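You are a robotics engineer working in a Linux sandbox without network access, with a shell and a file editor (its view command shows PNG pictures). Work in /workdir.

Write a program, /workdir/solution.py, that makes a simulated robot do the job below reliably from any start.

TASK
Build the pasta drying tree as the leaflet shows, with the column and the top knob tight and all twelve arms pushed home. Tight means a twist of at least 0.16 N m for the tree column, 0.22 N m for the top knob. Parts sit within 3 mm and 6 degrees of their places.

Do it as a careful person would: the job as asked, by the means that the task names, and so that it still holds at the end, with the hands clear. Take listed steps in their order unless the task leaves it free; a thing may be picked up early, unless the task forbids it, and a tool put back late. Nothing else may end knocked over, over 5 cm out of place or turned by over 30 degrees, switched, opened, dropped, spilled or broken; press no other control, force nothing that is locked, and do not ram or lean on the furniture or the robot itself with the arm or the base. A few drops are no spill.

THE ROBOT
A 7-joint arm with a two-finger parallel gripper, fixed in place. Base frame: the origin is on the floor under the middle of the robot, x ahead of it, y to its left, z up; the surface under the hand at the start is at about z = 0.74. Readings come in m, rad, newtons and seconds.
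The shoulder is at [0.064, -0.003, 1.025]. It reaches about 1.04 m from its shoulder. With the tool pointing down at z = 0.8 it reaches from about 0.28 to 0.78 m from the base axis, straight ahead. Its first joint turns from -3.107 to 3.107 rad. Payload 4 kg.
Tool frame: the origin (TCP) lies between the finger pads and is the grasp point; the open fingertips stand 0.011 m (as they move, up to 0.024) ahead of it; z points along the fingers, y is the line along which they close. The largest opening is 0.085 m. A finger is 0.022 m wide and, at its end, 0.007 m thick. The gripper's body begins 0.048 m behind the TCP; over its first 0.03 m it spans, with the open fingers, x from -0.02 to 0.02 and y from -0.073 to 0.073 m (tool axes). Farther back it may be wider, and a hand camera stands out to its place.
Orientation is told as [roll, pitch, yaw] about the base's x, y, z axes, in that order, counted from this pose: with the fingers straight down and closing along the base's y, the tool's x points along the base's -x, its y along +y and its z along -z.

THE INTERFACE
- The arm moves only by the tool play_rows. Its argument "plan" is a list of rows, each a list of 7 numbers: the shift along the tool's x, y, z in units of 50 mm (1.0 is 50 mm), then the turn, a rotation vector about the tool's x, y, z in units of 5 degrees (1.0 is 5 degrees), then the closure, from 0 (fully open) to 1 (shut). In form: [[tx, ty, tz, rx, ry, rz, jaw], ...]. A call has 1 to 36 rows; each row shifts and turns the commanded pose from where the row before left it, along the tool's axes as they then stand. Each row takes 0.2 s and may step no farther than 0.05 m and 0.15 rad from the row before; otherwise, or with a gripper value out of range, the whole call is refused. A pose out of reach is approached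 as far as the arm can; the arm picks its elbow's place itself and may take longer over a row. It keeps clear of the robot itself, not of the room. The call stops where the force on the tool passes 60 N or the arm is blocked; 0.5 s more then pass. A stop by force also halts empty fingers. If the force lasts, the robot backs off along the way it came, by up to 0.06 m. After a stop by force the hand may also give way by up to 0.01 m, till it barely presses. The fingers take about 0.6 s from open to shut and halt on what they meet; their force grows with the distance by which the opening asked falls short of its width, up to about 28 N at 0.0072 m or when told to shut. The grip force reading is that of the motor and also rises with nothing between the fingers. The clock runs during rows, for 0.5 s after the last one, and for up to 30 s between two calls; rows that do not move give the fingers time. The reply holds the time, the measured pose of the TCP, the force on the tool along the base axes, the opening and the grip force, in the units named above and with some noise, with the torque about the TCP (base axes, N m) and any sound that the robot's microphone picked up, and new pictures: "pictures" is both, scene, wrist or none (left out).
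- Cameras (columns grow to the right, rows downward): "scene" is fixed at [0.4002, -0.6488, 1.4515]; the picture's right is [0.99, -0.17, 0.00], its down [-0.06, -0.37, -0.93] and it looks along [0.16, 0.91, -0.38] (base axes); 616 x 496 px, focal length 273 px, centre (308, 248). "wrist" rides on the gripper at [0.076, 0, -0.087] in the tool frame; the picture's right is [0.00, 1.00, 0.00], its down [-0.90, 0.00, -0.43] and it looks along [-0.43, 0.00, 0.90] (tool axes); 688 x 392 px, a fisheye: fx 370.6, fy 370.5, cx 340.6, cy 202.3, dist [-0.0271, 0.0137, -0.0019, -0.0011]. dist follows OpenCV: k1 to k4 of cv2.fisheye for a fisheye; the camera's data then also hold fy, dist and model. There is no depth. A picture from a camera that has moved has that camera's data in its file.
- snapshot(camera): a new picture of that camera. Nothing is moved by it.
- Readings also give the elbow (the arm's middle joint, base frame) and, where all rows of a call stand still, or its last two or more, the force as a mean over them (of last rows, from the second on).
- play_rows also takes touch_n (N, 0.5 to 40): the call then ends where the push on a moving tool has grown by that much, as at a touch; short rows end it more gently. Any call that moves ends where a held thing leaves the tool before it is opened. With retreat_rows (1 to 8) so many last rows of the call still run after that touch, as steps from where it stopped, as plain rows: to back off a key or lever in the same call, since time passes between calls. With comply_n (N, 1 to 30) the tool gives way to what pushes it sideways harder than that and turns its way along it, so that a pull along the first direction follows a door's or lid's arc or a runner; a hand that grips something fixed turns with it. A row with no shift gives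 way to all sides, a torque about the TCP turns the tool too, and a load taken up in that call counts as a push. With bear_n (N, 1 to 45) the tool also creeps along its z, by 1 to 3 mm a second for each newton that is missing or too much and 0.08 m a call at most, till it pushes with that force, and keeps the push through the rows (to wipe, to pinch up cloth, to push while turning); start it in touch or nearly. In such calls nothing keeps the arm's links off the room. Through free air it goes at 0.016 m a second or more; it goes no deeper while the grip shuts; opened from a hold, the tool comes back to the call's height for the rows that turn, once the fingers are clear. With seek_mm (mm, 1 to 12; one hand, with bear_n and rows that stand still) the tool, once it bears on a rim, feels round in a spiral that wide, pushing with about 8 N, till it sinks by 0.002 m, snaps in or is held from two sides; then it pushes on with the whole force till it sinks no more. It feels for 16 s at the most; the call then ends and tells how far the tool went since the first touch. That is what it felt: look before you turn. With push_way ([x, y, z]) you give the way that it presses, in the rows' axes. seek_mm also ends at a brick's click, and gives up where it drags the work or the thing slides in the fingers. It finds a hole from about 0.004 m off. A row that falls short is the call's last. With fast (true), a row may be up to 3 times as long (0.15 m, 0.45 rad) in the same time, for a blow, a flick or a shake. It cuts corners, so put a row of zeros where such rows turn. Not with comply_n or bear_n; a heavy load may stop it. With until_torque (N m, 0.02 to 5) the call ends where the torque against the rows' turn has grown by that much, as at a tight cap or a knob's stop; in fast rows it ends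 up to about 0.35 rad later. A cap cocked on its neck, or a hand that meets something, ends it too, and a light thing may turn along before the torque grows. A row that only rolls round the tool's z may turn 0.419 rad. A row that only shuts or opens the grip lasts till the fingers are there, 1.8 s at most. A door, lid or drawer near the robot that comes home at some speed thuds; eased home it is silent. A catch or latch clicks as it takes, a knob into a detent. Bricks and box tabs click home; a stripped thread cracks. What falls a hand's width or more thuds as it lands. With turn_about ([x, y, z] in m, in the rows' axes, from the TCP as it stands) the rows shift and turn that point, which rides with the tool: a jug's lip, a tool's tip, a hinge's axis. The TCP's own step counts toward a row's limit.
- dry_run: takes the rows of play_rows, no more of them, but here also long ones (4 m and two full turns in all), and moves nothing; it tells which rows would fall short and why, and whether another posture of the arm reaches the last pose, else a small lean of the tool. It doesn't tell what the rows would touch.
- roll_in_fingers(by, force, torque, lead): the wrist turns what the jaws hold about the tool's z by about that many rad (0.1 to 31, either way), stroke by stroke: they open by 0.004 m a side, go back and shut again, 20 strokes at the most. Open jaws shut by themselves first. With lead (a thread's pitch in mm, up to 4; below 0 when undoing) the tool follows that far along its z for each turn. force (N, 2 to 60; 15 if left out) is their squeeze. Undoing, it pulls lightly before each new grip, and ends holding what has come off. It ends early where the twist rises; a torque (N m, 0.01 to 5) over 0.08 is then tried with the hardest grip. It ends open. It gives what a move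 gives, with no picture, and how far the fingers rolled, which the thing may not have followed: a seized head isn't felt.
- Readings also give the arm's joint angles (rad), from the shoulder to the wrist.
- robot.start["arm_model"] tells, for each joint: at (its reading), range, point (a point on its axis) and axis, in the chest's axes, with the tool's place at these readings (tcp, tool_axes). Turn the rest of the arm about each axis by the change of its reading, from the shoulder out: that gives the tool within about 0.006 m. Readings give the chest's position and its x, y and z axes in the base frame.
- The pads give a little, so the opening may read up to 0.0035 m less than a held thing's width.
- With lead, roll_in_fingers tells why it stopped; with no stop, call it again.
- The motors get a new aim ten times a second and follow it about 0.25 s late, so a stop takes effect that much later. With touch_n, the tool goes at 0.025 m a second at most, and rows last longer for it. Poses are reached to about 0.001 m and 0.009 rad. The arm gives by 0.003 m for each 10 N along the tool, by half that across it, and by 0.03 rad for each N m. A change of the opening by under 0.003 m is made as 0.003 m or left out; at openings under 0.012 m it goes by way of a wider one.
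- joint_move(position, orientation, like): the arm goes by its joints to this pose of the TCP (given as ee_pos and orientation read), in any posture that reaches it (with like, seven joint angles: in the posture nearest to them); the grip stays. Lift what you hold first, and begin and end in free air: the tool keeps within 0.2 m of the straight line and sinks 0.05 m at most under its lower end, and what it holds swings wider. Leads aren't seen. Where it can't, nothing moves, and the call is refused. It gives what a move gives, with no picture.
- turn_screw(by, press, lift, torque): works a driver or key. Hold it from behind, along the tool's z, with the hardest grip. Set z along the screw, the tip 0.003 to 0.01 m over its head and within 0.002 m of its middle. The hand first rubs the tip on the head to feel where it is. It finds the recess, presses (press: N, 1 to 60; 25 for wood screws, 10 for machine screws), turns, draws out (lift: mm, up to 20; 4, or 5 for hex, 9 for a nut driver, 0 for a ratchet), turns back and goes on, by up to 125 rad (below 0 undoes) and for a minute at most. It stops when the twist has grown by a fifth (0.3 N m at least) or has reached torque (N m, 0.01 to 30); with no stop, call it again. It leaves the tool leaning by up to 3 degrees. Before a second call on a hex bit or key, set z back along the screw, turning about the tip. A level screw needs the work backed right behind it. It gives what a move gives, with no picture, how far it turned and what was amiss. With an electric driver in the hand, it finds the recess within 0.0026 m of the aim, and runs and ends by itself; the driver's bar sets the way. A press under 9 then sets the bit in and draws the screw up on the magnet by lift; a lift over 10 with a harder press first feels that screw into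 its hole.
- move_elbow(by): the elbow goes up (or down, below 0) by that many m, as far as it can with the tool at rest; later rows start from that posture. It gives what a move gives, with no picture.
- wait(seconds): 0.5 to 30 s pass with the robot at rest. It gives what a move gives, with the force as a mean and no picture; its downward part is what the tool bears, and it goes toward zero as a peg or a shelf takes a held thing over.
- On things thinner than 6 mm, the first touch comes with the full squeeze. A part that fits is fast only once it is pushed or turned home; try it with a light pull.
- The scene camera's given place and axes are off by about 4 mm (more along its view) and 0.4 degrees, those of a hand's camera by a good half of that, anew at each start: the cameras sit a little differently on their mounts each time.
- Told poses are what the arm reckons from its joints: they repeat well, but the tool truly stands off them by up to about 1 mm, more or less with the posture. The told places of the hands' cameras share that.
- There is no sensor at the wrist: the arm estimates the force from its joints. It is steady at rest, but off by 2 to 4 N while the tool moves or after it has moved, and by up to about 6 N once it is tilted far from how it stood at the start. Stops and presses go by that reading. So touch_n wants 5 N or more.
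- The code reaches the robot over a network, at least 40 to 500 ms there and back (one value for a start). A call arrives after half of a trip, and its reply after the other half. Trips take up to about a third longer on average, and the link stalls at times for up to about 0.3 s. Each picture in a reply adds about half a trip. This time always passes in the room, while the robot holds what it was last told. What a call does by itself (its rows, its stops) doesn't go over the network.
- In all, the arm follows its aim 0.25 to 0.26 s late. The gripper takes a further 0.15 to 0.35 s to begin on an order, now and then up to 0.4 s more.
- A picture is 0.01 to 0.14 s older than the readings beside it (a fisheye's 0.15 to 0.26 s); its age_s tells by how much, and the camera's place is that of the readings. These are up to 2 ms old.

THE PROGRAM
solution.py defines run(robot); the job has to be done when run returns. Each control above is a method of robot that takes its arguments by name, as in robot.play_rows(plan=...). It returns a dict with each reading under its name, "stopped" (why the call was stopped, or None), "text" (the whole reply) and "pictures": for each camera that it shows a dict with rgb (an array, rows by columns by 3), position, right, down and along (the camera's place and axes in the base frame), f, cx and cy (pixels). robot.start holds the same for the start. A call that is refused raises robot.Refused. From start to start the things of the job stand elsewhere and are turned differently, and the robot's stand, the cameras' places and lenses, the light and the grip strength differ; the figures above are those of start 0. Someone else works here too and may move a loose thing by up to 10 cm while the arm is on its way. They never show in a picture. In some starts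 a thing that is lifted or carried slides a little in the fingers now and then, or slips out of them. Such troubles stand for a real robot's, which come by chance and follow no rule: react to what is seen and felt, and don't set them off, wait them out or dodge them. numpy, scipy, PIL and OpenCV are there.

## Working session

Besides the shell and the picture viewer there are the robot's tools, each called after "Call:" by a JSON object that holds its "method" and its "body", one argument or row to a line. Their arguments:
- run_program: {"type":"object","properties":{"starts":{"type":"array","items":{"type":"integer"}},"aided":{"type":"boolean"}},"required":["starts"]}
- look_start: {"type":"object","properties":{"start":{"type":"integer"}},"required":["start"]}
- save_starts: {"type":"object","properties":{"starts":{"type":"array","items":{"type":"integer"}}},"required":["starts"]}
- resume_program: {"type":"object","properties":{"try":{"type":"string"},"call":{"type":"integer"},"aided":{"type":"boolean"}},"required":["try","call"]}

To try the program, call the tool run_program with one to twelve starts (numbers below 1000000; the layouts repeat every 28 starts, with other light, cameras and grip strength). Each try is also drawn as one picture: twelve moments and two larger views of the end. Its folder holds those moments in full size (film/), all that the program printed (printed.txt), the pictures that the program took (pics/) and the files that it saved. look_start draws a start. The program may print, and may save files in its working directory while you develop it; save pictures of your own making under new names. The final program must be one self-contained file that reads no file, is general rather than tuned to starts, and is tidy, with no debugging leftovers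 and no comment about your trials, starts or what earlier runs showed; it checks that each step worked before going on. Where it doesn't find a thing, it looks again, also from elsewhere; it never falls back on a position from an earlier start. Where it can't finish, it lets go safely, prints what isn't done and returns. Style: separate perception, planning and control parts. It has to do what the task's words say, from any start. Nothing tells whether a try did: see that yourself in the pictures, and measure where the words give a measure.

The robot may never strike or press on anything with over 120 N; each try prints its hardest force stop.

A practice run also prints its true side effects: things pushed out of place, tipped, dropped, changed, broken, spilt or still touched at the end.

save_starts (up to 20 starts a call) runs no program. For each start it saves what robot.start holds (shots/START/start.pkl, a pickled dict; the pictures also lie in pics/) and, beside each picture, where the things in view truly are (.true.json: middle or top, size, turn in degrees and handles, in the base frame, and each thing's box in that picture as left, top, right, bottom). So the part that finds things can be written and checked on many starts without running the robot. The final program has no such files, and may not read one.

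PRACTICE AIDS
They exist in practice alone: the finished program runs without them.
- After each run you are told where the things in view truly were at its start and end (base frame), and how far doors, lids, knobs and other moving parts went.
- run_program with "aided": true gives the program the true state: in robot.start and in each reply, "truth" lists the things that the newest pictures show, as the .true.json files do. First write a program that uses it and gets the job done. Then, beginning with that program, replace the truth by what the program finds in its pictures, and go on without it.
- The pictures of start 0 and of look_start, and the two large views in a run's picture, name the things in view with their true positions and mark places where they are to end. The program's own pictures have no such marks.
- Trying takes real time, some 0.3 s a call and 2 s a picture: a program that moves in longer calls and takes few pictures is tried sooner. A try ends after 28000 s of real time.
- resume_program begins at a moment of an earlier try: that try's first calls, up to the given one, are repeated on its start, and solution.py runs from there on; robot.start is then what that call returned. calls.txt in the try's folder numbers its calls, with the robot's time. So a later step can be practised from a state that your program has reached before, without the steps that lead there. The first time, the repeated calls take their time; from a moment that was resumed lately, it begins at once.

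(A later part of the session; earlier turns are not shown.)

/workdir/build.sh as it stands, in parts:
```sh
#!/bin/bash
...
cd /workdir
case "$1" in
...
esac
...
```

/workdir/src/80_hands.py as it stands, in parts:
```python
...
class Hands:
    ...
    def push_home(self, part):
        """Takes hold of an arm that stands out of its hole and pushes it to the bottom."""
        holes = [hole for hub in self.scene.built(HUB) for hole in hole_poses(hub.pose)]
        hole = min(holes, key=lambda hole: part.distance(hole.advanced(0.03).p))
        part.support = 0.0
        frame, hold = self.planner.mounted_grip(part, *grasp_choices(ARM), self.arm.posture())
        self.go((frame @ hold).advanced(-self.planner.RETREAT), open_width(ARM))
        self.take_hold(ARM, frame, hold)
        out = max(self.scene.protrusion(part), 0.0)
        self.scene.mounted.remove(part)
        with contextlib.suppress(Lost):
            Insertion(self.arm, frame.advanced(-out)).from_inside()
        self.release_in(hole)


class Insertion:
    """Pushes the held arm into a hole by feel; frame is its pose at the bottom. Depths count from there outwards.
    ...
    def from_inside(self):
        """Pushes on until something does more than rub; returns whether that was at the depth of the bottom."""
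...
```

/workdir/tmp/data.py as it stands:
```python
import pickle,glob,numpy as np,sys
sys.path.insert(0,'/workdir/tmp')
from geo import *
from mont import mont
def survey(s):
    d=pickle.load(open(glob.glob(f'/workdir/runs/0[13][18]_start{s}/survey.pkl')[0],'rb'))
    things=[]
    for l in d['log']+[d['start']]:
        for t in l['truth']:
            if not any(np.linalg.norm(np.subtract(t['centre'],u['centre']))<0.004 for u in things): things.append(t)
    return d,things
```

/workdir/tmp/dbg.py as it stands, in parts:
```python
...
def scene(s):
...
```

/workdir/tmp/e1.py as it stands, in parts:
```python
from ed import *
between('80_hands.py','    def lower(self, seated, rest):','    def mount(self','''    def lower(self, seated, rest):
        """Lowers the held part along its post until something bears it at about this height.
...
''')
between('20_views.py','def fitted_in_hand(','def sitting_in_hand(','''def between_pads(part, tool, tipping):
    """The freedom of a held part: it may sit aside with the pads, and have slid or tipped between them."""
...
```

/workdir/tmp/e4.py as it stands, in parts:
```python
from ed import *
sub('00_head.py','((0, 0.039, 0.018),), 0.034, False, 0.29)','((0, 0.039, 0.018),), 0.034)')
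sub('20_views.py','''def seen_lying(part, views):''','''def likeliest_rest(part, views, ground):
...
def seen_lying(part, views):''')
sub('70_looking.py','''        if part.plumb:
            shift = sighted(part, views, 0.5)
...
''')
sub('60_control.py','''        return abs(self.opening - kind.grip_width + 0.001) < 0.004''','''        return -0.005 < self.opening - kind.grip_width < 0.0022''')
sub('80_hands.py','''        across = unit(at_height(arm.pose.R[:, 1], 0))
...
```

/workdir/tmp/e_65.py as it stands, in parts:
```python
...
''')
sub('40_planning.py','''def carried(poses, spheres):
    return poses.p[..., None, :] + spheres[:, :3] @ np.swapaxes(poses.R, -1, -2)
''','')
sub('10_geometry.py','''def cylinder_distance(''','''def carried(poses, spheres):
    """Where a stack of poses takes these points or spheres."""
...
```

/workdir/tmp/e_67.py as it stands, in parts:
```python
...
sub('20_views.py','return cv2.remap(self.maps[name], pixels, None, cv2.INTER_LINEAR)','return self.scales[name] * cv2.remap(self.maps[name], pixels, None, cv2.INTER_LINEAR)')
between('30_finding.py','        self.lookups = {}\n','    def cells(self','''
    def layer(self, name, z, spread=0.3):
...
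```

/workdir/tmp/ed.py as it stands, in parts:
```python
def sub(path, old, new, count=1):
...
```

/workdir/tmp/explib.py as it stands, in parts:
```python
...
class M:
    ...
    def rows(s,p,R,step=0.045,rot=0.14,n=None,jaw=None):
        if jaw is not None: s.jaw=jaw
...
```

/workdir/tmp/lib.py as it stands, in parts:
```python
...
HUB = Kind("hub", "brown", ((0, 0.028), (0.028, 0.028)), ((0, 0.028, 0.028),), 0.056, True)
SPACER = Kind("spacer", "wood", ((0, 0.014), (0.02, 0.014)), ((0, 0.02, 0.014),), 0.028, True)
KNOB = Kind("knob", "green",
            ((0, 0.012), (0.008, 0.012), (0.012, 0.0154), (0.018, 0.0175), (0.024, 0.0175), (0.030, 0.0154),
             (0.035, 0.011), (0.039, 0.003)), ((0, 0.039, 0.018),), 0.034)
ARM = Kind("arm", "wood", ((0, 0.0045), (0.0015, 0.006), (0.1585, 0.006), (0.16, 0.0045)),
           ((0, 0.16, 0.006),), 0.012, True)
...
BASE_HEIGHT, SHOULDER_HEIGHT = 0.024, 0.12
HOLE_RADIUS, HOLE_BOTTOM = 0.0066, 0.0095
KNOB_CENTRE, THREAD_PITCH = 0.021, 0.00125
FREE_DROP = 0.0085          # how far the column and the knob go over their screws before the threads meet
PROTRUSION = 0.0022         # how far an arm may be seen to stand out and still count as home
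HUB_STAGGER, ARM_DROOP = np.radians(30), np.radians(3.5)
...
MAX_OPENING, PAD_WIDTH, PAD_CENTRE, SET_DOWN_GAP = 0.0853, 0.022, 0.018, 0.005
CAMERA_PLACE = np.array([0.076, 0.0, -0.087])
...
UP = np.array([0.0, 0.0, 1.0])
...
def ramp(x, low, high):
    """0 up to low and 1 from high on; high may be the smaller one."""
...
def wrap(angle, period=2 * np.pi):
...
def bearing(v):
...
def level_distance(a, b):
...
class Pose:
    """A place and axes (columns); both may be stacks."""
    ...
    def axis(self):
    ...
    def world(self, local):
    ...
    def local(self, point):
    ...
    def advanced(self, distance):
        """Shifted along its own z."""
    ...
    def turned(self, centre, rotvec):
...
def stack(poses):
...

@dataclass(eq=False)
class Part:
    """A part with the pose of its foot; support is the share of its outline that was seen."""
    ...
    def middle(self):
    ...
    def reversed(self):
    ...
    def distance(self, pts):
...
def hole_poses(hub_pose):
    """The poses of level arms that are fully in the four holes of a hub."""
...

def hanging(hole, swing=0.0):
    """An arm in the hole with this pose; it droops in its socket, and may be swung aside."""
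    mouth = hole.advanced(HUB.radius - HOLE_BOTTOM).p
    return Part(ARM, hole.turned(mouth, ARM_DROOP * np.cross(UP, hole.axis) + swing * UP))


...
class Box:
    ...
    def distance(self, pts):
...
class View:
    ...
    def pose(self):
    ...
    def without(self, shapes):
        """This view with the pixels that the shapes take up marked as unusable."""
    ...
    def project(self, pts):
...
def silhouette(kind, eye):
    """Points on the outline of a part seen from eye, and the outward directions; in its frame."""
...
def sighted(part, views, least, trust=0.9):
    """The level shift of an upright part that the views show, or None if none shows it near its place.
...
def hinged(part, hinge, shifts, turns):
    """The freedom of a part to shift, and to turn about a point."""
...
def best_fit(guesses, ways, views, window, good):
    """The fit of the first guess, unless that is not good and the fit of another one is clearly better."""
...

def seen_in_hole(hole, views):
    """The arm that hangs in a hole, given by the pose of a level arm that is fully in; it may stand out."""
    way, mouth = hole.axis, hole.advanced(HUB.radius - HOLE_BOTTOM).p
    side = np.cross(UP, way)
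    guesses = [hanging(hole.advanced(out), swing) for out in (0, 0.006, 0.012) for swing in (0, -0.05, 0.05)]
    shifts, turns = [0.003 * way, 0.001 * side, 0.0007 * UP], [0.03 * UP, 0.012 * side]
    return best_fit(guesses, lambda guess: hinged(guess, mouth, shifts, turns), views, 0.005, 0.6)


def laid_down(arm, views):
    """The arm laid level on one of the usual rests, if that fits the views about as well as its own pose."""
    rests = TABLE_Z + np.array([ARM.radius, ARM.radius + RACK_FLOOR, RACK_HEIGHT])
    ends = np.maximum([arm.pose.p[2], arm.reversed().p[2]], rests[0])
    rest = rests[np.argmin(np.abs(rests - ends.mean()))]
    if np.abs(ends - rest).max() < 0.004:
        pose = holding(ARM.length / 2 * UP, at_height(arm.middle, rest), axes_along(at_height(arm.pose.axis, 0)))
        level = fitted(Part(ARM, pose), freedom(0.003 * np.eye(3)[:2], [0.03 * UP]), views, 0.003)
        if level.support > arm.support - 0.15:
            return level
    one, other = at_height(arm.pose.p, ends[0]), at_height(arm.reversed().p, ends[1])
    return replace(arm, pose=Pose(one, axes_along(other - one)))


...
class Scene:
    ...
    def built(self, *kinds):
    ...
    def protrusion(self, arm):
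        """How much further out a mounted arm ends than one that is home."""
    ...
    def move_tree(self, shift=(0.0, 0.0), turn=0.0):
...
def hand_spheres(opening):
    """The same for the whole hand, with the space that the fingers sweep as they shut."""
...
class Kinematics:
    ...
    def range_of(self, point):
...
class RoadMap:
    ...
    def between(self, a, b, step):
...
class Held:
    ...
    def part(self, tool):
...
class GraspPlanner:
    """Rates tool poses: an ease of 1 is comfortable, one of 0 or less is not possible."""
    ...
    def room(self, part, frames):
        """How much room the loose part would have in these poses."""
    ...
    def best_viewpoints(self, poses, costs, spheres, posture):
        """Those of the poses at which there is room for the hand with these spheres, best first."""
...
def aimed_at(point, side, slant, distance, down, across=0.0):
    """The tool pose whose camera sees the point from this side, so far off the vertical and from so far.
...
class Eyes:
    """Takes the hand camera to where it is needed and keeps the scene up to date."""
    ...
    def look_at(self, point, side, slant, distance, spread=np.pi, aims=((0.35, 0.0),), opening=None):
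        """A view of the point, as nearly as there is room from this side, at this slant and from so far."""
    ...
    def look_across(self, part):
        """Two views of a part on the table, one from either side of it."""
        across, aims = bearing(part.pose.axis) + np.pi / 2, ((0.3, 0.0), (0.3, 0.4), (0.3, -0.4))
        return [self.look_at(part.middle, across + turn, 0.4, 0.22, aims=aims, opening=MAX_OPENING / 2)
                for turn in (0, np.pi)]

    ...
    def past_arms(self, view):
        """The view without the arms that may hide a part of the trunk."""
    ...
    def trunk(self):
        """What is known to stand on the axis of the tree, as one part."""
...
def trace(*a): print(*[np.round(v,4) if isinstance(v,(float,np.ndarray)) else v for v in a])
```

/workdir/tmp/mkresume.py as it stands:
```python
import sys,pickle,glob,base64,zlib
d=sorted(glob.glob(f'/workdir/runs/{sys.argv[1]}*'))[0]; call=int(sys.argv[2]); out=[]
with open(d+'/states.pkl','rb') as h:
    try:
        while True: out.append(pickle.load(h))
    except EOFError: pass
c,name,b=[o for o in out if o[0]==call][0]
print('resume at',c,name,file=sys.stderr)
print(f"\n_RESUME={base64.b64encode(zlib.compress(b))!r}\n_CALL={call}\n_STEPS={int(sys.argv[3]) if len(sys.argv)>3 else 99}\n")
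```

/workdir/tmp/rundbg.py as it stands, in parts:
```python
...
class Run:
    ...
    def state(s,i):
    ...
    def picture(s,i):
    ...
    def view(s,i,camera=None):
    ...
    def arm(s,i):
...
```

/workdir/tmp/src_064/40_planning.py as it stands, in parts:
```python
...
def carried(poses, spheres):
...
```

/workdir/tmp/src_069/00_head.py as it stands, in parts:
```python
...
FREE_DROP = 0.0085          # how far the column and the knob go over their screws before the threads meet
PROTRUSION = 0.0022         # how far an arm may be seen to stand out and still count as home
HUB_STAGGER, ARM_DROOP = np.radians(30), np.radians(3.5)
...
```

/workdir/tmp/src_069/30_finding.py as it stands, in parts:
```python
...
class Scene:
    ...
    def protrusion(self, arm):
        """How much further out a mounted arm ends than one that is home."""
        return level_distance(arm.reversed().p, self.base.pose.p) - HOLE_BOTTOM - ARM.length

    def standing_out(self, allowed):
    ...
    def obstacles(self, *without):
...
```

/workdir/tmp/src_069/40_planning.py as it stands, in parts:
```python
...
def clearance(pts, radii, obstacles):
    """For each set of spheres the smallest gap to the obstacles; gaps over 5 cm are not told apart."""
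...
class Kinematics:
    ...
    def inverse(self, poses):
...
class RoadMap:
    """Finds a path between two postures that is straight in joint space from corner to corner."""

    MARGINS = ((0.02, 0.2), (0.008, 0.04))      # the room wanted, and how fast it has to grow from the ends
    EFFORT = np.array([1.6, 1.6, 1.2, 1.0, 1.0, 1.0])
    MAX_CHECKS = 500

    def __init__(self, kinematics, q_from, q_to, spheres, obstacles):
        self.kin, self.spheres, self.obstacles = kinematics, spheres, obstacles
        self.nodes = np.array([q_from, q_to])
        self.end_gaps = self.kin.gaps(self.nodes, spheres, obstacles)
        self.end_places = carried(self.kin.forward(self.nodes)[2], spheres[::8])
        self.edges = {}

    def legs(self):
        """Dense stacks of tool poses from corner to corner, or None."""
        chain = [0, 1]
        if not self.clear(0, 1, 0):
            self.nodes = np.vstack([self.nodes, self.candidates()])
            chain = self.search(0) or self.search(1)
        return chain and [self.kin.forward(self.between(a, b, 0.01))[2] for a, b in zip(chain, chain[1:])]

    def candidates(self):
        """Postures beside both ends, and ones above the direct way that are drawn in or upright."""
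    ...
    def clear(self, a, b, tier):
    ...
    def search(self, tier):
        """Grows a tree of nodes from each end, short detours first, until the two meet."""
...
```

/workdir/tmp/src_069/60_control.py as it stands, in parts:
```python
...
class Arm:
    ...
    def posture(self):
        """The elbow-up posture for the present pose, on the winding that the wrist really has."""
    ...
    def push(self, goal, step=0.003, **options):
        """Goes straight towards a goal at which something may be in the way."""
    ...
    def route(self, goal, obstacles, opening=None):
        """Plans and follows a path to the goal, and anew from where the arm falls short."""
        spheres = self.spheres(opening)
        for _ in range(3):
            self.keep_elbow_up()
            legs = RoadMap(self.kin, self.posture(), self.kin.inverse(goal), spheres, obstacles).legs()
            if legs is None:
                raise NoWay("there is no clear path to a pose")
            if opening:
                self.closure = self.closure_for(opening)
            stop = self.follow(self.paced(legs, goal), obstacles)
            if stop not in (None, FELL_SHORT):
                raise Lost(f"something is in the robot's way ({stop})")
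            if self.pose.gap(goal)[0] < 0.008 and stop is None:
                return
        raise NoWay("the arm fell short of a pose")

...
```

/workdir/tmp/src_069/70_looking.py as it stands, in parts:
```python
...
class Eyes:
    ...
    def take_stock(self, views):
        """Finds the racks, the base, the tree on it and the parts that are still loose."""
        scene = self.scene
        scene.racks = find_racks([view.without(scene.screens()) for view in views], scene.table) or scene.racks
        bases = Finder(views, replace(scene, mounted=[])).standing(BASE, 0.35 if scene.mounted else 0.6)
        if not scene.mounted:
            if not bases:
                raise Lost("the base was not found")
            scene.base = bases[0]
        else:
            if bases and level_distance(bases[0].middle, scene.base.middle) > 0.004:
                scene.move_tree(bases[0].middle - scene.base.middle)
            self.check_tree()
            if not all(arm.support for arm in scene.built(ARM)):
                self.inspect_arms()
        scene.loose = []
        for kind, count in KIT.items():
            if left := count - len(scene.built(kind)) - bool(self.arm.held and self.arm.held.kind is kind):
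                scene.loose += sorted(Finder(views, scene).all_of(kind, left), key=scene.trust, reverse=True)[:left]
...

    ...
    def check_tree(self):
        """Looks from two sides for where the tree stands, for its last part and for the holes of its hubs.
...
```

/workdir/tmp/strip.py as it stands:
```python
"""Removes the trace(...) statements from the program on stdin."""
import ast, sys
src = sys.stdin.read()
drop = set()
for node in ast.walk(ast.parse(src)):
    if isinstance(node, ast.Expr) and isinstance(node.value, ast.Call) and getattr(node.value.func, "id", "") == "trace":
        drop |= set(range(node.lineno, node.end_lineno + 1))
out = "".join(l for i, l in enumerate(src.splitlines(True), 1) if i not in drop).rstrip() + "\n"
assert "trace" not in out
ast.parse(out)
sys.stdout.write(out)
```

View /workdir/tmp/o.png

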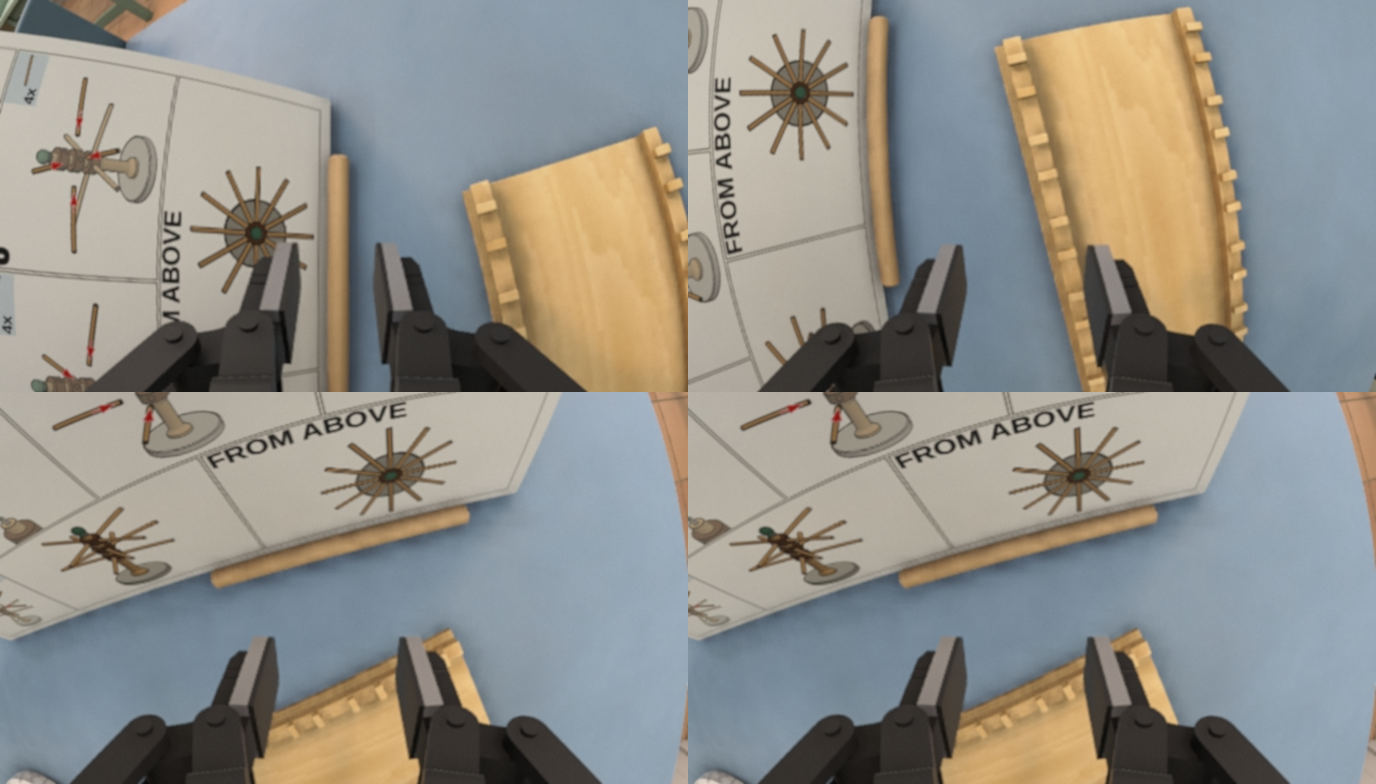

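```bash
cd /workdir/tmp; cat > sh3.py <<'E'
from rundbg import *
r=Run('069_start614'); st=r.state(1161); sc=st['scene']; kin=st['kin']
pl=GraspPlanner(kin,sc)
aims=((0.3, 0.0), (0.3, 0.4), (0.3, -0.4))
for point in [(0.857,0.24),(0.9,0.18),(0.963,0.116),(0.99,0.08),(0.85,0.0)]:
  point=np.array([*point,0.746])
  for slant in (0.4,0.6,0.8,1.0):
    options = list(itertools.product(np.arange(-np.pi, np.pi + 0.01, np.pi / 12), (0, -0.15, 0.15, -0.35), (0, 0.04, 0.09, 0.16), aims))
    res=[]
    for side in (0.7,0.7+np.pi):
        poses = [aimed_at(point, side + a, slant + b, 0.22 + c, *aim) for a, b, c, aim in options]
        v=pl.best_viewpoints(stack(poses),np.array([abs(a) + 1.5 * abs(b) + 5 * c for a, b, c, _ in options]),hand_spheres(0.043),np.zeros(6))
        res.append((len(v), v and (v[0].world(CAMERA_PLACE)-point).round(2)))
    print(point, round(float(kin.range_of(point)),3), slant,res)
E
python3 sh3.py
```

```text
[0.857 0.24  0.746] 0.832 0.4 [(146, array([0.01, 0.  , 0.22])), (132, array([-0.07, -0.06,  0.2 ]))]
[0.857 0.24  0.746] 0.832 0.6 [(155, array([-0.04,  0.08,  0.2 ])), (136, array([-0.11, -0.09,  0.21]))]
[0.857 0.24  0.746] 0.832 0.8 [(208, array([-0.15,  0.11,  0.18])), (183, array([-0.12, -0.1 ,  0.15]))]
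[0.857 0.24  0.746] 0.832 1.0 [(247, array([-0.18,  0.13,  0.14])), (215, array([-0.14, -0.12,  0.12]))]
[0.9   0.18  0.746] 0.859 0.4 [(93, array([-0.04,  0.08,  0.2 ])), (84, array([-0.05, -0.07,  0.2 ]))]
[0.9   0.18  0.746] 0.859 0.6 [(96, array([-0.04,  0.08,  0.2 ])), (86, array([-0.11, -0.1 ,  0.16]))]
[0.9   0.18  0.746] 0.859 0.8 [(180, array([-0.15,  0.05,  0.15])), (157, array([-0.12, -0.1 ,  0.15]))]
[0.9   0.18  0.746] 0.859 1.0 [(235, array([-0.15,  0.11,  0.12])), (203, array([-0.14, -0.12,  0.12]))]
[0.963 0.116 0.746] 0.91 0.4 [(0, []), (0, [])]
[0.963 0.116 0.746] 0.91 0.6 [(23, array([-0.21,  0.02,  0.23])), (22, array([-0.19, -0.09,  0.23]))]
[0.963 0.116 0.746] 0.91 0.8 [(103, array([-0.17,  0.06,  0.13])), (88, array([-0.14, -0.12,  0.13]))]
[0.963 0.116 0.746] 0.91 1.0 [(169, array([-0.18,  0.13,  0.14])), (143, array([-0.14, -0.12,  0.12]))]
[0.99  0.08  0.746] 0.933 0.4 [(0, []), (0, [])]
[0.99  0.08  0.746] 0.933 0.6 [(9, array([-0.24,  0.09,  0.28])), (9, array([-0.23, -0.11,  0.28]))]
[0.99  0.08  0.746] 0.933 0.8 [(68, array([-0.17,  0.06,  0.13])), (64, array([-0.16, -0.08,  0.13]))]
[0.99  0.08  0.746] 0.933 1.0 [(138, array([-0.17,  0.06,  0.12])), (121, array([-0.17, -0.08,  0.12]))]
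[0.85  0.    0.746] 0.79 0.4 [(265, array([0.03, 0.08, 0.2 ])), (248, array([-0.07, -0.06,  0.2 ]))]
[0.85  0.    0.746] 0.79 0.6 [(279, array([0.01, 0.1 , 0.2 ])), (251, array([-0.1 , -0.08,  0.18]))]
[0.85  0.    0.746] 0.79 0.8 [(317, array([0.01, 0.1 , 0.2 ])), (280, array([-0.12, -0.1 ,  0.15]))]
[0.85  0.    0.746] 0.79 1.0 [(343, array([-0.08,  0.17,  0.12])), (298, array([-0.14, -0.12,  0.12]))]
```

```bash
cd /workdir/tmp; cp lib.py lib_old.py; cat > e2.py <<'E'
from ed import *
between('10_geometry.py','def hanging(hole','@dataclass(eq=False)\nclass Box','''def mouth_of(hole):
    return hole.advanced(SOCKET_DEPTH).p


def hanging(hole, out=0.0, swing=0.0):
    """An arm in the hole with this pose; the further it stands out, the more it droops. It may be swung aside."""
    droop = ARM_DROOP * SOCKET_DEPTH / (SOCKET_DEPTH - out)
    return Part(ARM, hole.advanced(out).turned(mouth_of(hole), droop * np.cross(UP, hole.axis) + swing * UP))


''')
sub('00_head.py','HOLE_RADIUS, HOLE_BOTTOM = 0.0066, 0.0095\n','HOLE_RADIUS, HOLE_BOTTOM = 0.0066, 0.0095\nSOCKET_DEPTH = HUB.radius - HOLE_BOTTOM\n')
between('20_views.py','def seen_in_hole(','def laid_down(','''def seen_in_hole(hole, views):
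    """The arm that hangs in a hole, given by the pose of a level arm that is fully in; it may stand out."""
    way, side = hole.axis, np.cross(UP, hole.axis)
    guesses = [hanging(hole, out, swing) for out in (0, 0.006, 0.01, 0.012, 0.0135) for swing in (0, -0.05, 0.05)]
    shifts, turns = [0.003 * way, 0.001 * side, 0.0007 * UP], [0.03 * UP, 0.012 * side]
    return best_fit(guesses, lambda guess: hinged(guess, mouth_of(hole), shifts, turns), views, 0.005, 0.85)


''')
sub('70_looking.py','''        return [self.look_at(part.middle, across + turn, 0.4, 0.22, aims=aims, opening=MAX_OPENING / 2)
''','''        slant = 0.4 + 0.5 * ramp(self.kin.range_of(part.middle), 0.83, 0.9)
        return [self.look_at(part.middle, across + turn, slant, 0.22, aims=aims, opening=MAX_OPENING / 2)
''')
sub('70_looking.py','"""Two views of a part on the table, one from either side of it."""','"""Two views of a part on the table, one from either side of it; flatter ones if it lies far off."""')
E
python3 e2.py; cd ..; ./build.sh; cd tmp; cat > hang.py <<'E'
from rundbg import *
import lib_old, re, sys, time
def old_seen(hole, views):
    way, mouth = hole.axis, hole.advanced(HUB.radius - HOLE_BOTTOM).p
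    side = np.cross(UP, way)
    def hang(h,swing):
        m = h.advanced(HUB.radius - HOLE_BOTTOM).p
        return Part(ARM, h.turned(m, ARM_DROOP * np.cross(UP, h.axis) + swing * UP))
    guesses = [hang(hole.advanced(out), swing) for out in (0, 0.006, 0.012) for swing in (0, -0.05, 0.05)]
    shifts, turns = [0.003 * way, 0.001 * side, 0.0007 * UP], [0.03 * UP, 0.012 * side]
    return best_fit(guesses, lambda guess: hinged(guess, mouth, shifts, turns), views, 0.005, 0.6)
def d(sc,a): return f"{a.support:.2f} {1e3*sc.protrusion(a):5.1f}mm {np.degrees(np.arcsin(-a.pose.axis[2])):4.1f}deg"
for name in sys.argv[1:]:
    r=Run(name); cnt={}
    for l in open(r.dir+'/trace.txt'):
        if ' hanging ' in l: k=int(l[1:].split()[0]); cnt[k]=cnt.get(k,0)+1
    n=0; t0=time.time()
    for k,c in cnt.items():
        st=r.state(k); sc=st['scene']; core=sc.built(HUB,SPACER,KNOB); hubs=sc.built(HUB)
        if c>=12:
            idx=[i for i in r.pics if i<=k][-4:]
            views=[r.view(i,st['camera']) for i in idx]
            e=Eyes.__new__(Eyes); e.scene=sc
            import io,contextlib
            with contextlib.redirect_stdout(io.StringIO()):
                shift = sighted(e.trunk(), [e.past_arms(view.without(sc.built(KNOB))) for view in views], 0.4)
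            if shift is not None: sc.move_tree(shift)
            holes=[h for hub in hubs for h in hole_poses(hub.pose)]
        else:
            views=[r.view(k)]; last=sc.mounted[-1]
            holes=[min((h for hub in hubs for h in hole_poses(hub.pose)),key=lambda h:last.distance(h.advanced(0.03).p))]
        views=[v.without(core) for v in views]
        for h in holes:
            a,b=old_seen(h,views),seen_in_hole(h,views); n+=1
            if (a.support>0.3)!=(b.support>0.3) or b.support>0.3 and abs(sc.protrusion(a)-sc.protrusion(b))>0.0007:
                print(name,k,c,round(h.p[2],3),int(np.degrees(bearing(h.axis))),'old',d(sc,a),'new',d(sc,b))
    print(name,n,round(time.time()-t0))
E
python3 hang.py 069_start614 069_start610 069_start611 069_start612 069_start613 069_start615
```

```text
069_start614 764 12 0.994 142 old 0.74   0.6mm  5.6deg new 0.91   4.2mm 10.6deg
069_start614 803 12 0.994 143 old 0.63  -0.8mm  5.0deg new 0.88   3.5mm 11.0deg
069_start614 840 12 0.994 143 old 0.57  -2.6mm  4.5deg new 0.83   3.0mm 12.4deg
069_start614 138 53
069_start610 24 4
069_start611 24 6
069_start612 24 7
069_start613 24 8
069_start615 24 5
```

```bash
cd /workdir/tmp; cat dbg.py | head -40; cat > h2.py <<'E'
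from rundbg import *
r=Run('069_start614'); k=803
st=r.state(k); sc=st['scene']; core=sc.built(HUB,SPACER,KNOB); hubs=sc.built(HUB)
idx=[i for i in r.pics if i<=k][-4:]
views=[r.view(i,st['camera']) for i in idx]
h=min(hole_poses(hubs[2].pose),key=lambda h:abs(wrap(bearing(h.axis)-np.radians(143))))
a=seen_in_hole(h,[v.without(core) for v in views]); print(h.local(a.pose.p),a.support)
ims=[]
for v in views:
    im=cv2.resize(v.picture['rgb'][...,::-1],None,fx=3,fy=3,interpolation=cv2.INTER_CUBIC)
    pts,_=silhouette(ARM,a.pose.local(v.pose.p)); px=v.project(a.pose.world(pts))
    for p in px: cv2.circle(im,tuple(((p+0.5)*3).astype(int)),1,(0,0,255),-1)
    c=(v.project(a.middle[None])[0]*3).astype(int); im=np.pad(im,((400,400),(400,400),(0,0)))
    ims.append(im[c[1]+50:c[1]+750,c[0]+50:c[0]+750])
cv2.imwrite('o.png',np.vstack([np.hstack(ims[:2]),np.hstack(ims[2:])]))
E
python3 h2.py; cd ..; grep -h " hanging " runs/069*/trace.txt runs/068*/trace.txt | awk '$5>0.8{print $6}' | sort -n | awk '{a[NR]=$1} END{print NR, a[1],a[int(NR*.05)],a[int(NR*.5)],a[int(NR*.95)],a[int(NR*.99)],a[NR]}'
```

```text
import sys; sys.path.insert(0,'/workdir/tmp')
import data, geo
from mont import mont
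from lib import *
import lib
np.set_printoptions(precision=4,suppress=True,linewidth=200)
def canvas(v,k=2): return cv2.resize(v.picture['rgb'][...,::-1],None,fx=k,fy=k,interpolation=cv2.INTER_CUBIC)
def dots(im,v,pts,col,k=2,r=1):
    for u in v.project(np.reshape(pts,(-1,3))): cv2.circle(im,(int((u[0]+.5)*k*16-8),int((u[1]+.5)*k*16-8)),r*16//2,col,-1,cv2.LINE_AA,4)
def draw(im,v,part,k=2,edges=True):
    e=find_edges(part,v,0)
    if e is None: return
    dots(im,v,e.points,(0,0,255),k,2)
    if edges: dots(im,v,(e.points+(e.offset*e.pixel_size)[:,None]*e.outward)[e.strength>.5],(0,255,0),k,2)
def crop(im,v,p,w,h,k=2):
    u=(v.project(np.reshape(p,(1,3)))[0]*k).astype(int); im=cv2.copyMakeBorder(im,h,h,w,w,0)
    return im[max(0,u[1]+h//2):u[1]+h//2+h,max(0,u[0]+w//2):u[0]+w//2+w].copy()
def svs(s):
    d,th=data.survey(s); cam=HandCamera(); cam.learn_tint([l['pic'] for l in d['log']])
    return [View(cam,l['pic'],0.085) for l in d['log']],th,d
import pickle
KINDS={k.name:k for k in (BASE,COLUMN,HUB,SPACER,KNOB,ARM)}
def scene(s):
    sc,parts=pickle.load(open(f'/workdir/tmp/scene{s}.pkl','rb'))
    for p in parts: p.kind=KINDS[p.kind.name]
    sc.base=[p for p in parts if p.kind is BASE][0]
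    sc.loose=[p for p in parts if p.kind is not BASE and (p.kind is not SPACER or p.support>0.6)]
    return sc,Kinematics(data.survey(s)[0]['start'])
def tree(sc):
    ax=sc.base.pose.p
    sc.mounted=[Part(COLUMN,upright(at_height(ax,TABLE_Z+BASE_HEIGHT)))]
    for l in range(3):
        sc.mounted+=[Part(HUB,upright(at_height(ax,hub_foot(l)))),Part(SPACER,upright(at_height(ax,hub_foot(l)+HUB.length)))]
    sc.mounted+=[Part(KNOB,upright(at_height(ax,hub_foot(3))))]
    sc.loose=sc.of_kind(ARM)
import glob
def cal(s):
    d=pickle.load(open(sorted(glob.glob(f'/workdir/runs/0[34][90]_start{s}/survey.pkl'))[-1],'rb'))
    cam=HandCamera(); cam.learn_tint([l['pic'] for l in d['log'] if l['tag']=='sweep'])
    things=[]
[0.0006 0.0006 0.0064] 0.8857440594693677
329 -2.04 -1.37 -0.25 1.18 3.35 4.37
```

View /workdir/tmp/o.png

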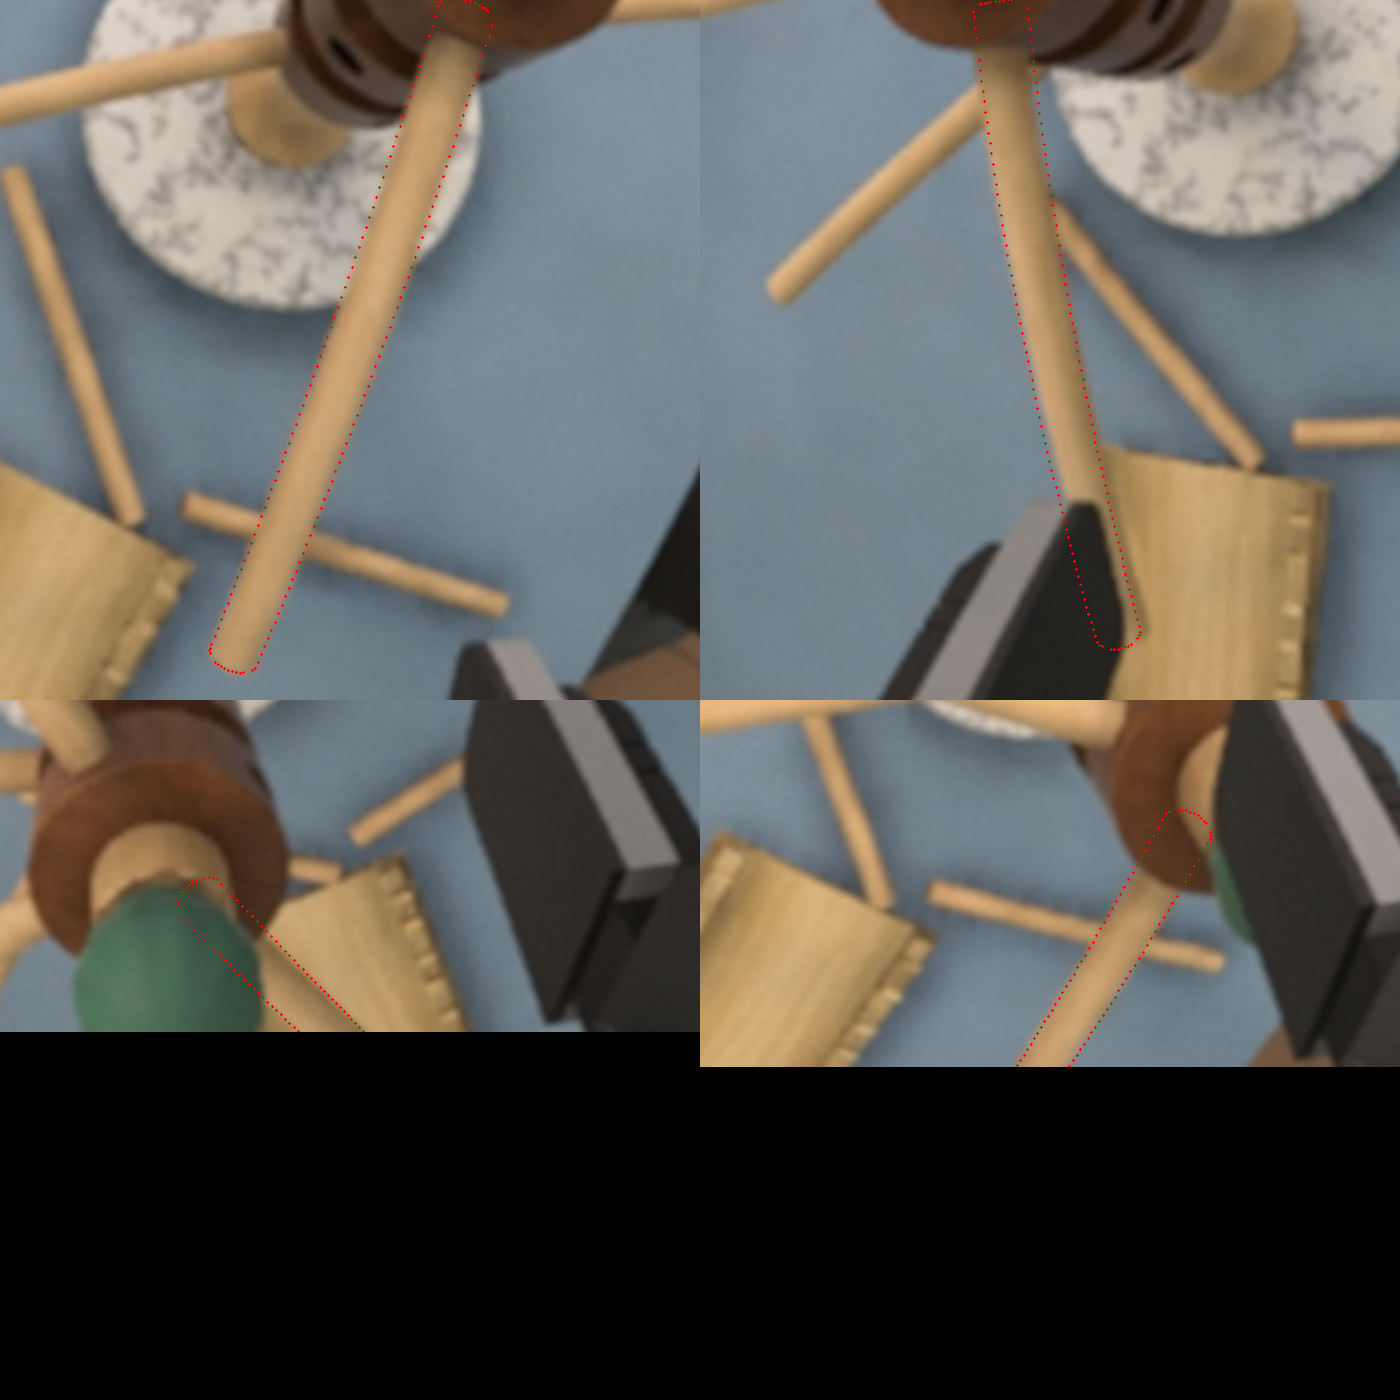

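```bash
cd /workdir/tmp; cat > e3.py <<'E'
from ed import *
sub('30_finding.py','''        """How much further out a mounted arm ends than one that is home."""
        return level_distance(arm.reversed().p, self.base.pose.p) - HOLE_BOTTOM - ARM.length
''','''        """How far the inner end of a mounted arm is from the bottom of its hole."""
        return level_distance(arm.pose.p, self.base.pose.p) - HOLE_BOTTOM
''')
sub('00_head.py','PROTRUSION = 0.0022 ','PROTRUSION = 0.0024 ')
sub('80_hands.py','''        """Takes hold of an arm that stands out of its hole and pushes it to the bottom."""''','''        """Takes hold of an arm that stands out of its hole, lifts it level and pushes it to the bottom."""''')
sub('80_hands.py','''        self.scene.mounted.remove(part)
        with contextlib.suppress(Lost):
            Insertion(self.arm, frame.advanced(-out)).from_inside()
''','''        level = frame.turned(mouth_of(hole), np.cross(frame.axis, hole.axis))
        self.scene.mounted.remove(part)
        with contextlib.suppress(Lost):
            self.arm.push(level @ self.arm.held.grasp)
            Insertion(self.arm, level.advanced(-out)).from_inside()
''')
sub('70_looking.py','''            if bases and level_distance(bases[0].middle, scene.base.middle) > 0.004:
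                scene.move_tree(bases[0].middle - scene.base.middle)
            self.check_tree()
            if not all(arm.support for arm in scene.built(ARM)):
''','''            moved = bases and level_distance(bases[0].middle, scene.base.middle) > 0.004
            if moved:
                scene.move_tree(bases[0].middle - scene.base.middle)
            self.check_tree()
            if any(moved or not arm.support for arm in scene.built(ARM)):
''')
sub('40_planning.py','''    MARGINS = ((0.02, 0.2), (0.008, 0.04))      # the room wanted, and how fast it has to grow from the ends
''','''    MARGINS = ((0.045, 0.25), (0.02, 0.2), (0.008, 0.04))   # the room wanted, and how fast it grows from the ends
''')
sub('40_planning.py','''    def legs(self):
        """Dense stacks of tool poses from corner to corner, or None."""
        chain = [0, 1]
        if not self.clear(0, 1, 0):
            self.nodes = np.vstack([self.nodes, self.candidates()])
            chain = self.search(0) or self.search(1)
''','''    def legs(self, wary):
        """Dense stacks of tool poses from corner to corner, or None; only if wary is the widest margin tried."""
        chain, tiers = [0, 1], range(0 if wary else 1, len(self.MARGINS))
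        if not self.clear(0, 1, tiers[0]):
            self.nodes = np.vstack([self.nodes, self.candidates()])
            chain = next(filter(None, map(self.search, tiers)), None)
''')
sub('60_control.py','''        """Plans and follows a path to the goal, and anew from where the arm falls short."""
        spheres = self.spheres(opening)
''','''        """Plans and follows a path to the goal, and anew from where the arm falls short.

        A held arm, which swings far out if it slips, gets more room.
        """
        spheres, wary = self.spheres(opening), self.held and self.held.kind is ARM
''')
sub('60_control.py','spheres, obstacles).legs()','spheres, obstacles).legs(wary)')
E
python3 e3.py; cd ..; ./build.sh; cd tmp; cat > wide.py <<'E'
from rundbg import *
import sys,time
for name in sys.argv[1:]:
    r=Run(name); rows=[]
    for i,j in zip(r.pics,r.pics[1:]):
        st=r.state(i)
        if not(st['held'] and st['held'].kind is ARM): continue
        a=r.arm(i); a.held=st['held']; sc=st['scene']; kin=st['kin']
        sj=r.state(j)
        if sj['held']: goal=r.pose(j); tag='look'
        else:
            k=next(k for k in range(i+1,j) if r.calls[k]['rows']<=3 and r.calls[k]['n']=='play_rows' and k>i+1); goal=r.pose(k-1); tag='hole'
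        out=[]
        for wary in (False,True):
            t=time.time(); rm=RoadMap(kin,a.posture(),kin.inverse(goal),a.spheres(),sc.obstacles()); legs=rm.legs(wary); t=time.time()-t
            if legs is None: out.append((t,0,0,0)); continue
            P=Pose(np.vstack([l.p for l in legs]),np.vstack([l.R for l in legs]))
            hs=a.held.spheres(); g=clearance(carried(P,hs),hs[:,3],sc.mounted)
            trav=np.linalg.norm(carried(P,hs)-carried(P[-1:],hs),axis=-1).mean(-1)
            far=trav>0.15
            out.append((t,len(legs),np.linalg.norm(np.diff(P.p,axis=0),axis=1).sum(),g[far].min() if far.any() else 0.05))
        rows.append((tag,out))
        print(name,i,tag,np.round(out[0],3),np.round(out[1],3),np.round(rm.end_gaps,3))
E
python3 wide.py 069_start610 069_start613
```

```text
069_start610 227 look [0.828 4.    0.686 0.028] [0.79 3.   0.77 0.05] [0.049 0.041]
069_start610 229 hole [0.137 2.    0.128 0.05 ] [0.138 2.    0.128 0.05 ] [0.041 0.009]
069_start610 250 look [0.739 3.    0.649 0.03 ] [0.643 4.    0.774 0.05 ] [0.043 0.042]
069_start610 252 hole [0.127 2.    0.108 0.05 ] [0.134 2.    0.108 0.05 ] [0.042 0.008]
069_start610 272 look [0.25  3.    0.319 0.023] [0.222 3.    0.389 0.05 ] [0.05  0.043]
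069_start610 274 hole [0.126 2.    0.111 0.05 ] [0.109 2.    0.111 0.05 ] [0.042 0.007]
069_start610 294 look [0.738 3.    0.762 0.037] [0.755 3.    0.749 0.045] [0.05  0.042]
069_start610 296 hole [0.126 2.    0.133 0.05 ] [0.123 2.    0.133 0.05 ] [0.042 0.007]
069_start610 316 look [0.007 1.    0.275 0.05 ] [0.131 2.    0.282 0.05 ] [0.05  0.041]
069_start610 318 hole [0.127 2.    0.094 0.05 ] [0.119 2.    0.094 0.05 ] [0.041 0.009]
069_start610 337 hole [0.004 1.    0.066 0.05 ] [0.004 1.    0.066 0.05 ] [ 0.05  -0.002]
069_start610 352 look [0.01  1.    0.301 0.05 ] [0.171 2.    0.304 0.05 ] [0.05  0.042]
069_start610 354 hole [0.11  2.    0.097 0.05 ] [0.107 2.    0.097 0.05 ] [0.042 0.008]
069_start610 374 look [0.009 1.    0.451 0.05 ] [0.288 2.    0.532 0.05 ] [0.05  0.043]
069_start610 376 hole [0.093 2.    0.103 0.05 ] [0.111 3.    0.134 0.05 ] [0.043 0.009]
069_start610 396 look [0.38  2.    0.571 0.05 ] [0.459 2.    0.588 0.05 ] [0.05 0.05]
069_start610 398 hole [0.175 2.    0.142 0.05 ] [0.165 2.    0.142 0.05 ] [0.05  0.007]
069_start610 424 look [0.006 1.    0.512 0.05 ] [0.006 1.    0.512 0.05 ] [0.05 0.05]
069_start610 426 hole [0.14  2.    0.112 0.05 ] [0.139 2.    0.112 0.05 ] [0.05  0.008]
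069_start610 446 hole [0.655 3.    1.042 0.05 ] [0.955 3.    1.165 0.05 ] [ 0.036 -0.   ]
069_start610 465 look [0.008 1.    0.531 0.05 ] [0.007 1.    0.531 0.05 ] [0.05 0.05]
069_start610 467 hole [0.131 2.    0.099 0.05 ] [0.153 2.    0.088 0.05 ] [0.05  0.011]
069_start610 489 look [0.5   4.    0.542 0.033] [1.237 3.    0.64  0.05 ] [0.031 0.05 ]
069_start610 491 hole [0.01  1.    0.105 0.05 ] [0.01  1.    0.105 0.05 ] [0.05  0.007]
069_start610 511 hole [0.193 3.    0.328 0.05 ] [0.273 3.    0.356 0.05 ] [ 0.041 -0.   ]
069_start610 526 look [0.231 3.    0.455 0.025] [1.976 2.    0.823 0.05 ] [0.05 0.05]
069_start610 528 hole [0.132 2.    0.099 0.05 ] [0.126 2.    0.099 0.05 ] [0.05  0.007]
069_start613 262 look [0.006 1.    0.235 0.05 ] [0.006 1.    0.235 0.05 ] [0.05  0.042]
069_start613 264 hole [0.147 2.    0.095 0.05 ] [0.143 2.    0.095 0.05 ] [0.042 0.009]
069_start613 286 look [0.203 3.    0.427 0.022] [0.268 3.    0.523 0.05 ] [0.05  0.042]
069_start613 288 hole [0.146 2.    0.075 0.05 ] [0.141 2.    0.075 0.05 ] [0.042 0.008]
069_start613 308 look [0.009 1.    0.24  0.05 ] [0.009 1.    0.24  0.05 ] [0.048 0.043]
069_start613 310 hole [0.141 2.    0.094 0.05 ] [0.133 2.    0.094 0.05 ] [0.042 0.009]
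069_start613 330 look [0.64  3.    0.549 0.031] [0.774 3.    0.626 0.05 ] [0.039 0.042]
069_start613 333 hole [0.166 2.    0.135 0.05 ] [0.157 2.    0.135 0.05 ] [0.043 0.009]
069_start613 353 look [0.006 1.    0.324 0.05 ] [0.28  2.    0.325 0.05 ] [0.05  0.043]
069_start613 355 hole [0.173 2.    0.11  0.05 ] [0.156 2.    0.11  0.05 ] [0.044 0.009]
069_start613 379 look [0.011 1.    0.676 0.05 ] [0.486 3.    0.786 0.05 ] [0.05  0.042]
069_start613 381 hole [0.15  2.    0.096 0.05 ] [0.153 2.    0.096 0.05 ] [0.042 0.008]
069_start613 401 look [0.012 1.    0.401 0.05 ] [0.012 1.    0.401 0.05 ] [0.043 0.043]
069_start613 403 hole [0.21  2.    0.092 0.05 ] [0.146 2.    0.092 0.05 ] [0.043 0.009]
069_start613 427 look [0.246 2.    0.455 0.037] [0.273 2.    0.484 0.05 ] [0.05 0.05]
069_start613 430 hole [0.127 2.    0.131 0.05 ] [0.116 2.    0.131 0.05 ] [0.05  0.007]
069_start613 450 look [0.006 1.    0.374 0.05 ] [0.006 1.    0.374 0.05 ] [0.05 0.05]
069_start613 452 hole [0.151 2.    0.09  0.05 ] [0.147 2.    0.09  0.05 ] [0.05  0.008]
069_start613 475 look [0.007 1.    0.466 0.05 ] [0.007 1.    0.466 0.05 ] [0.05 0.05]
069_start613 477 hole [0.094 2.    0.1   0.05 ] [0.092 2.    0.1   0.05 ] [0.05  0.008]
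069_start613 499 look [0.276 3.    0.31  0.024] [0.26  2.    0.348 0.05 ] [0.044 0.05 ]
069_start613 501 hole [0.123 2.    0.097 0.05 ] [0.124 2.    0.097 0.05 ] [0.05  0.008]
069_start613 522 look [0.576 3.    0.619 0.05 ] [0.515 4.    0.736 0.05 ] [0.05  0.035]
069_start613 524 hole [0.232 2.    0.126 0.05 ] [0.198 3.    0.135 0.05 ] [0.034 0.008]
```

```bash
cd /workdir; grep "STEP\|TROUBLE" runs/069_start614/trace.txt | awk -F'[[ ]' '$2>=500' | cut -c1-120 | head -30; ./build.sh resume 069_start614 546 2
```

```text
[515 1337s c96] STEP fitting arm 3 of the top hub
[526 1361s c97] TROUBLE the arm has left the fingers
[557 1423s c103] TROUBLE the arm has shifted in the fingers
[592 1497s c115] TROUBLE the arm has left the fingers
[653 1618s c128] STEP fitting arm 4 of the top hub
[756 1829s c157] STEP checking that all arms are home
[774 1860s c160] TROUBLE no arm is seen where it can be picked up
[812 1941s c175] TROUBLE the arm has left the fingers
[916 2130s c191] TROUBLE the arm does not go into its hole
[928 2158s c195] TROUBLE the arm cannot be brought to its place as it is held
[974 2245s c205] TROUBLE the arm has shifted in the fingers
[1139 2595s c251] TROUBLE there is no room to look from
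[1169 2653s c257] TROUBLE there is no room to look from
[1177 2667s c260] TROUBLE there is no room to look from
[1205 2717s c266] TROUBLE there is no room to look from
[1213 2731s c269] TROUBLE there is no room to look fromTraceback (most recent call last):
  File "/workdir/tmp/mkresume.py", line 7, in <module>
    c,name,b=[o for o in out if o[0]==call][0]
             ~~~~~~~~~~~~~~~~~~~~~~~~~~~~~~^^^
IndexError: list index out of range
```

Call:
{"method": "resume_program", "body": {
  "try": "069_start614",
  "call": 546
}}

```text
start 614: the program ran to its end; ended at 2157 s after 513 calls; force stops 14, the hardest at 89 N; side effects: none; picture: runs/071_start614/film.png
truly, at the start (base frame, m): marble base middle [0.414, 0.371, 0.759], turned -45.0 degrees; arm hub middle [-0.048, 0.627, 0.754], turned 151.0 degrees; tree spacer middle [0.377, 0.189, 0.75], turned -112.0 degrees; drying arm middle [0.108, 0.769, 0.746], turned 19.0 degrees; drying arm middle [0.414, 0.665, 0.746], turned -130.0 degrees; drying arm middle [0.228, 0.475, 0.746], turned -9.0 degrees; drying arm middle [0.175, 0.648, 0.752], turned -57.0 degrees; arm hub middle [0.066, 0.543, 0.754], turned 94.0 degrees; tree spacer middle [0.59, 0.034, 0.75], turned 6.0 degrees; drying arm middle [0.284, 0.303, 0.746], turned 153.0 degrees; drying arm middle [0.451, 0.542, 0.746], turned 109.0 degrees; drying arm middle [0.596, 0.3, 0.749], turned 81.0 degrees; drying arm middle [0.649, 0.224, 0.762], turned 53.0 degrees; arm hub middle [0.152, 0.409, 0.754], turned -134.0 degrees; tree spacer middle [0.512, 0.236, 0.75], turned -32.0 degrees; drying arm middle [0.701, -0.045, 0.746], turned -172.0 degrees
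truly, at the end (base frame, m): marble base middle [0.42, 0.379, 0.759], turned -48.0 degrees; arm hub middle [-0.048, 0.627, 0.754], turned 151.0 degrees; tree spacer middle [0.377, 0.189, 0.75], turned -112.0 degrees; drying arm middle [0.054, 0.712, 0.746], turned -150.0 degrees; drying arm middle [0.414, 0.665, 0.746], turned -130.0 degrees; drying arm middle [0.228, 0.475, 0.746], turned -9.0 degrees; drying arm middle [0.179, 0.647, 0.752], turned -57.0 degrees; arm hub middle [0.004, 0.521, 0.754], turned 90.0 degrees; tree spacer middle [0.59, 0.034, 0.75], turned 6.0 degrees; drying arm middle [0.284, 0.303, 0.746], turned 153.0 degrees; drying arm middle [0.451, 0.542, 0.746], turned 109.0 degrees; drying arm middle [0.596, 0.3, 0.749], turned 81.0 degrees; drying arm middle [0.649, 0.224, 0.762], turned 53.0 degrees; arm hub middle [0.42, 0.379, 0.899], turned -49.0 degrees; tree spacer middle [0.512, 0.236, 0.75], turned -32.0 degrees; drying arm middle [0.701, -0.045, 0.746], turned -172.0 degrees
r the table: something is in the robot's way (stopped in row 6: the force on the tool passed its limit at 79 N (the readings are from after the stop); the commanded pose is now the measured one).
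Trouble while looking over the table: something is in the robot's way (stopped in row 5: the force on the tool passed its limit at 88 N (the readings are from after the stop); the commanded pose is now the measured one).
Trouble while looking over the table: something is in the robot's way (stopped in row 6: the force on the tool passed its limit at 84 N (the readings are from after the stop); the commanded pose is now the measured one).
Trouble while looking over the table: something is in the robot's way (stopped in row 5: the force on the tool passed its limit at 72 N (the readings are from after the stop); the commanded pose is now the measured one).
Trouble while looking over the table: something is in the robot's way (stopped in row 6: the force on the tool passed its limit at 81 N (the readings are from after the stop); the commanded pose is now the measured one).
Trouble while looking over the table: something is in the robot's way (stopped in row 6: the force on the tool passed its limit at 85 N (the readings are from after the stop); the commanded pose is now the measured one).
Trouble while looking over the table: something is in the robot's way (stopped in row 6: the force on the tool passed its limit at 83 N (the readings are from after the stop); the commanded pose is now the measured one).
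Trouble while looking over the table: something is in the robot's way (stopped in row 6: the force on the tool passed its limit at 77 N (the readings are from after the stop); the commanded pose is now the measured one).
Not done: looking over the table; setting the column on its stud; screwing the column tight; fitting the bottom hub; fitting the bottom spacer; fitting the middle hub; fitting the middle spacer; fitting the top hub; fitting the top spacer; staggering the hubs; setting the knob on the rod; screwing the knob tight; making room at the arms; fitting arm 1 of the bottom hub; fitting arm 2 of the bottom hub; fitting arm 3 of the bottom hub; fitting arm 4 of the bottom hub; fitting arm 1 of the middle hub; fitting arm 2 of the middle hub; fitting arm 3 of the middle hub; fitting arm 4 of the middle hub; fitting arm 1 of the top hub; fitting arm 2 of the top hub; fitting arm 3 of the top hub; fitting arm 4 of the top hub; checking that all arms are home.
```

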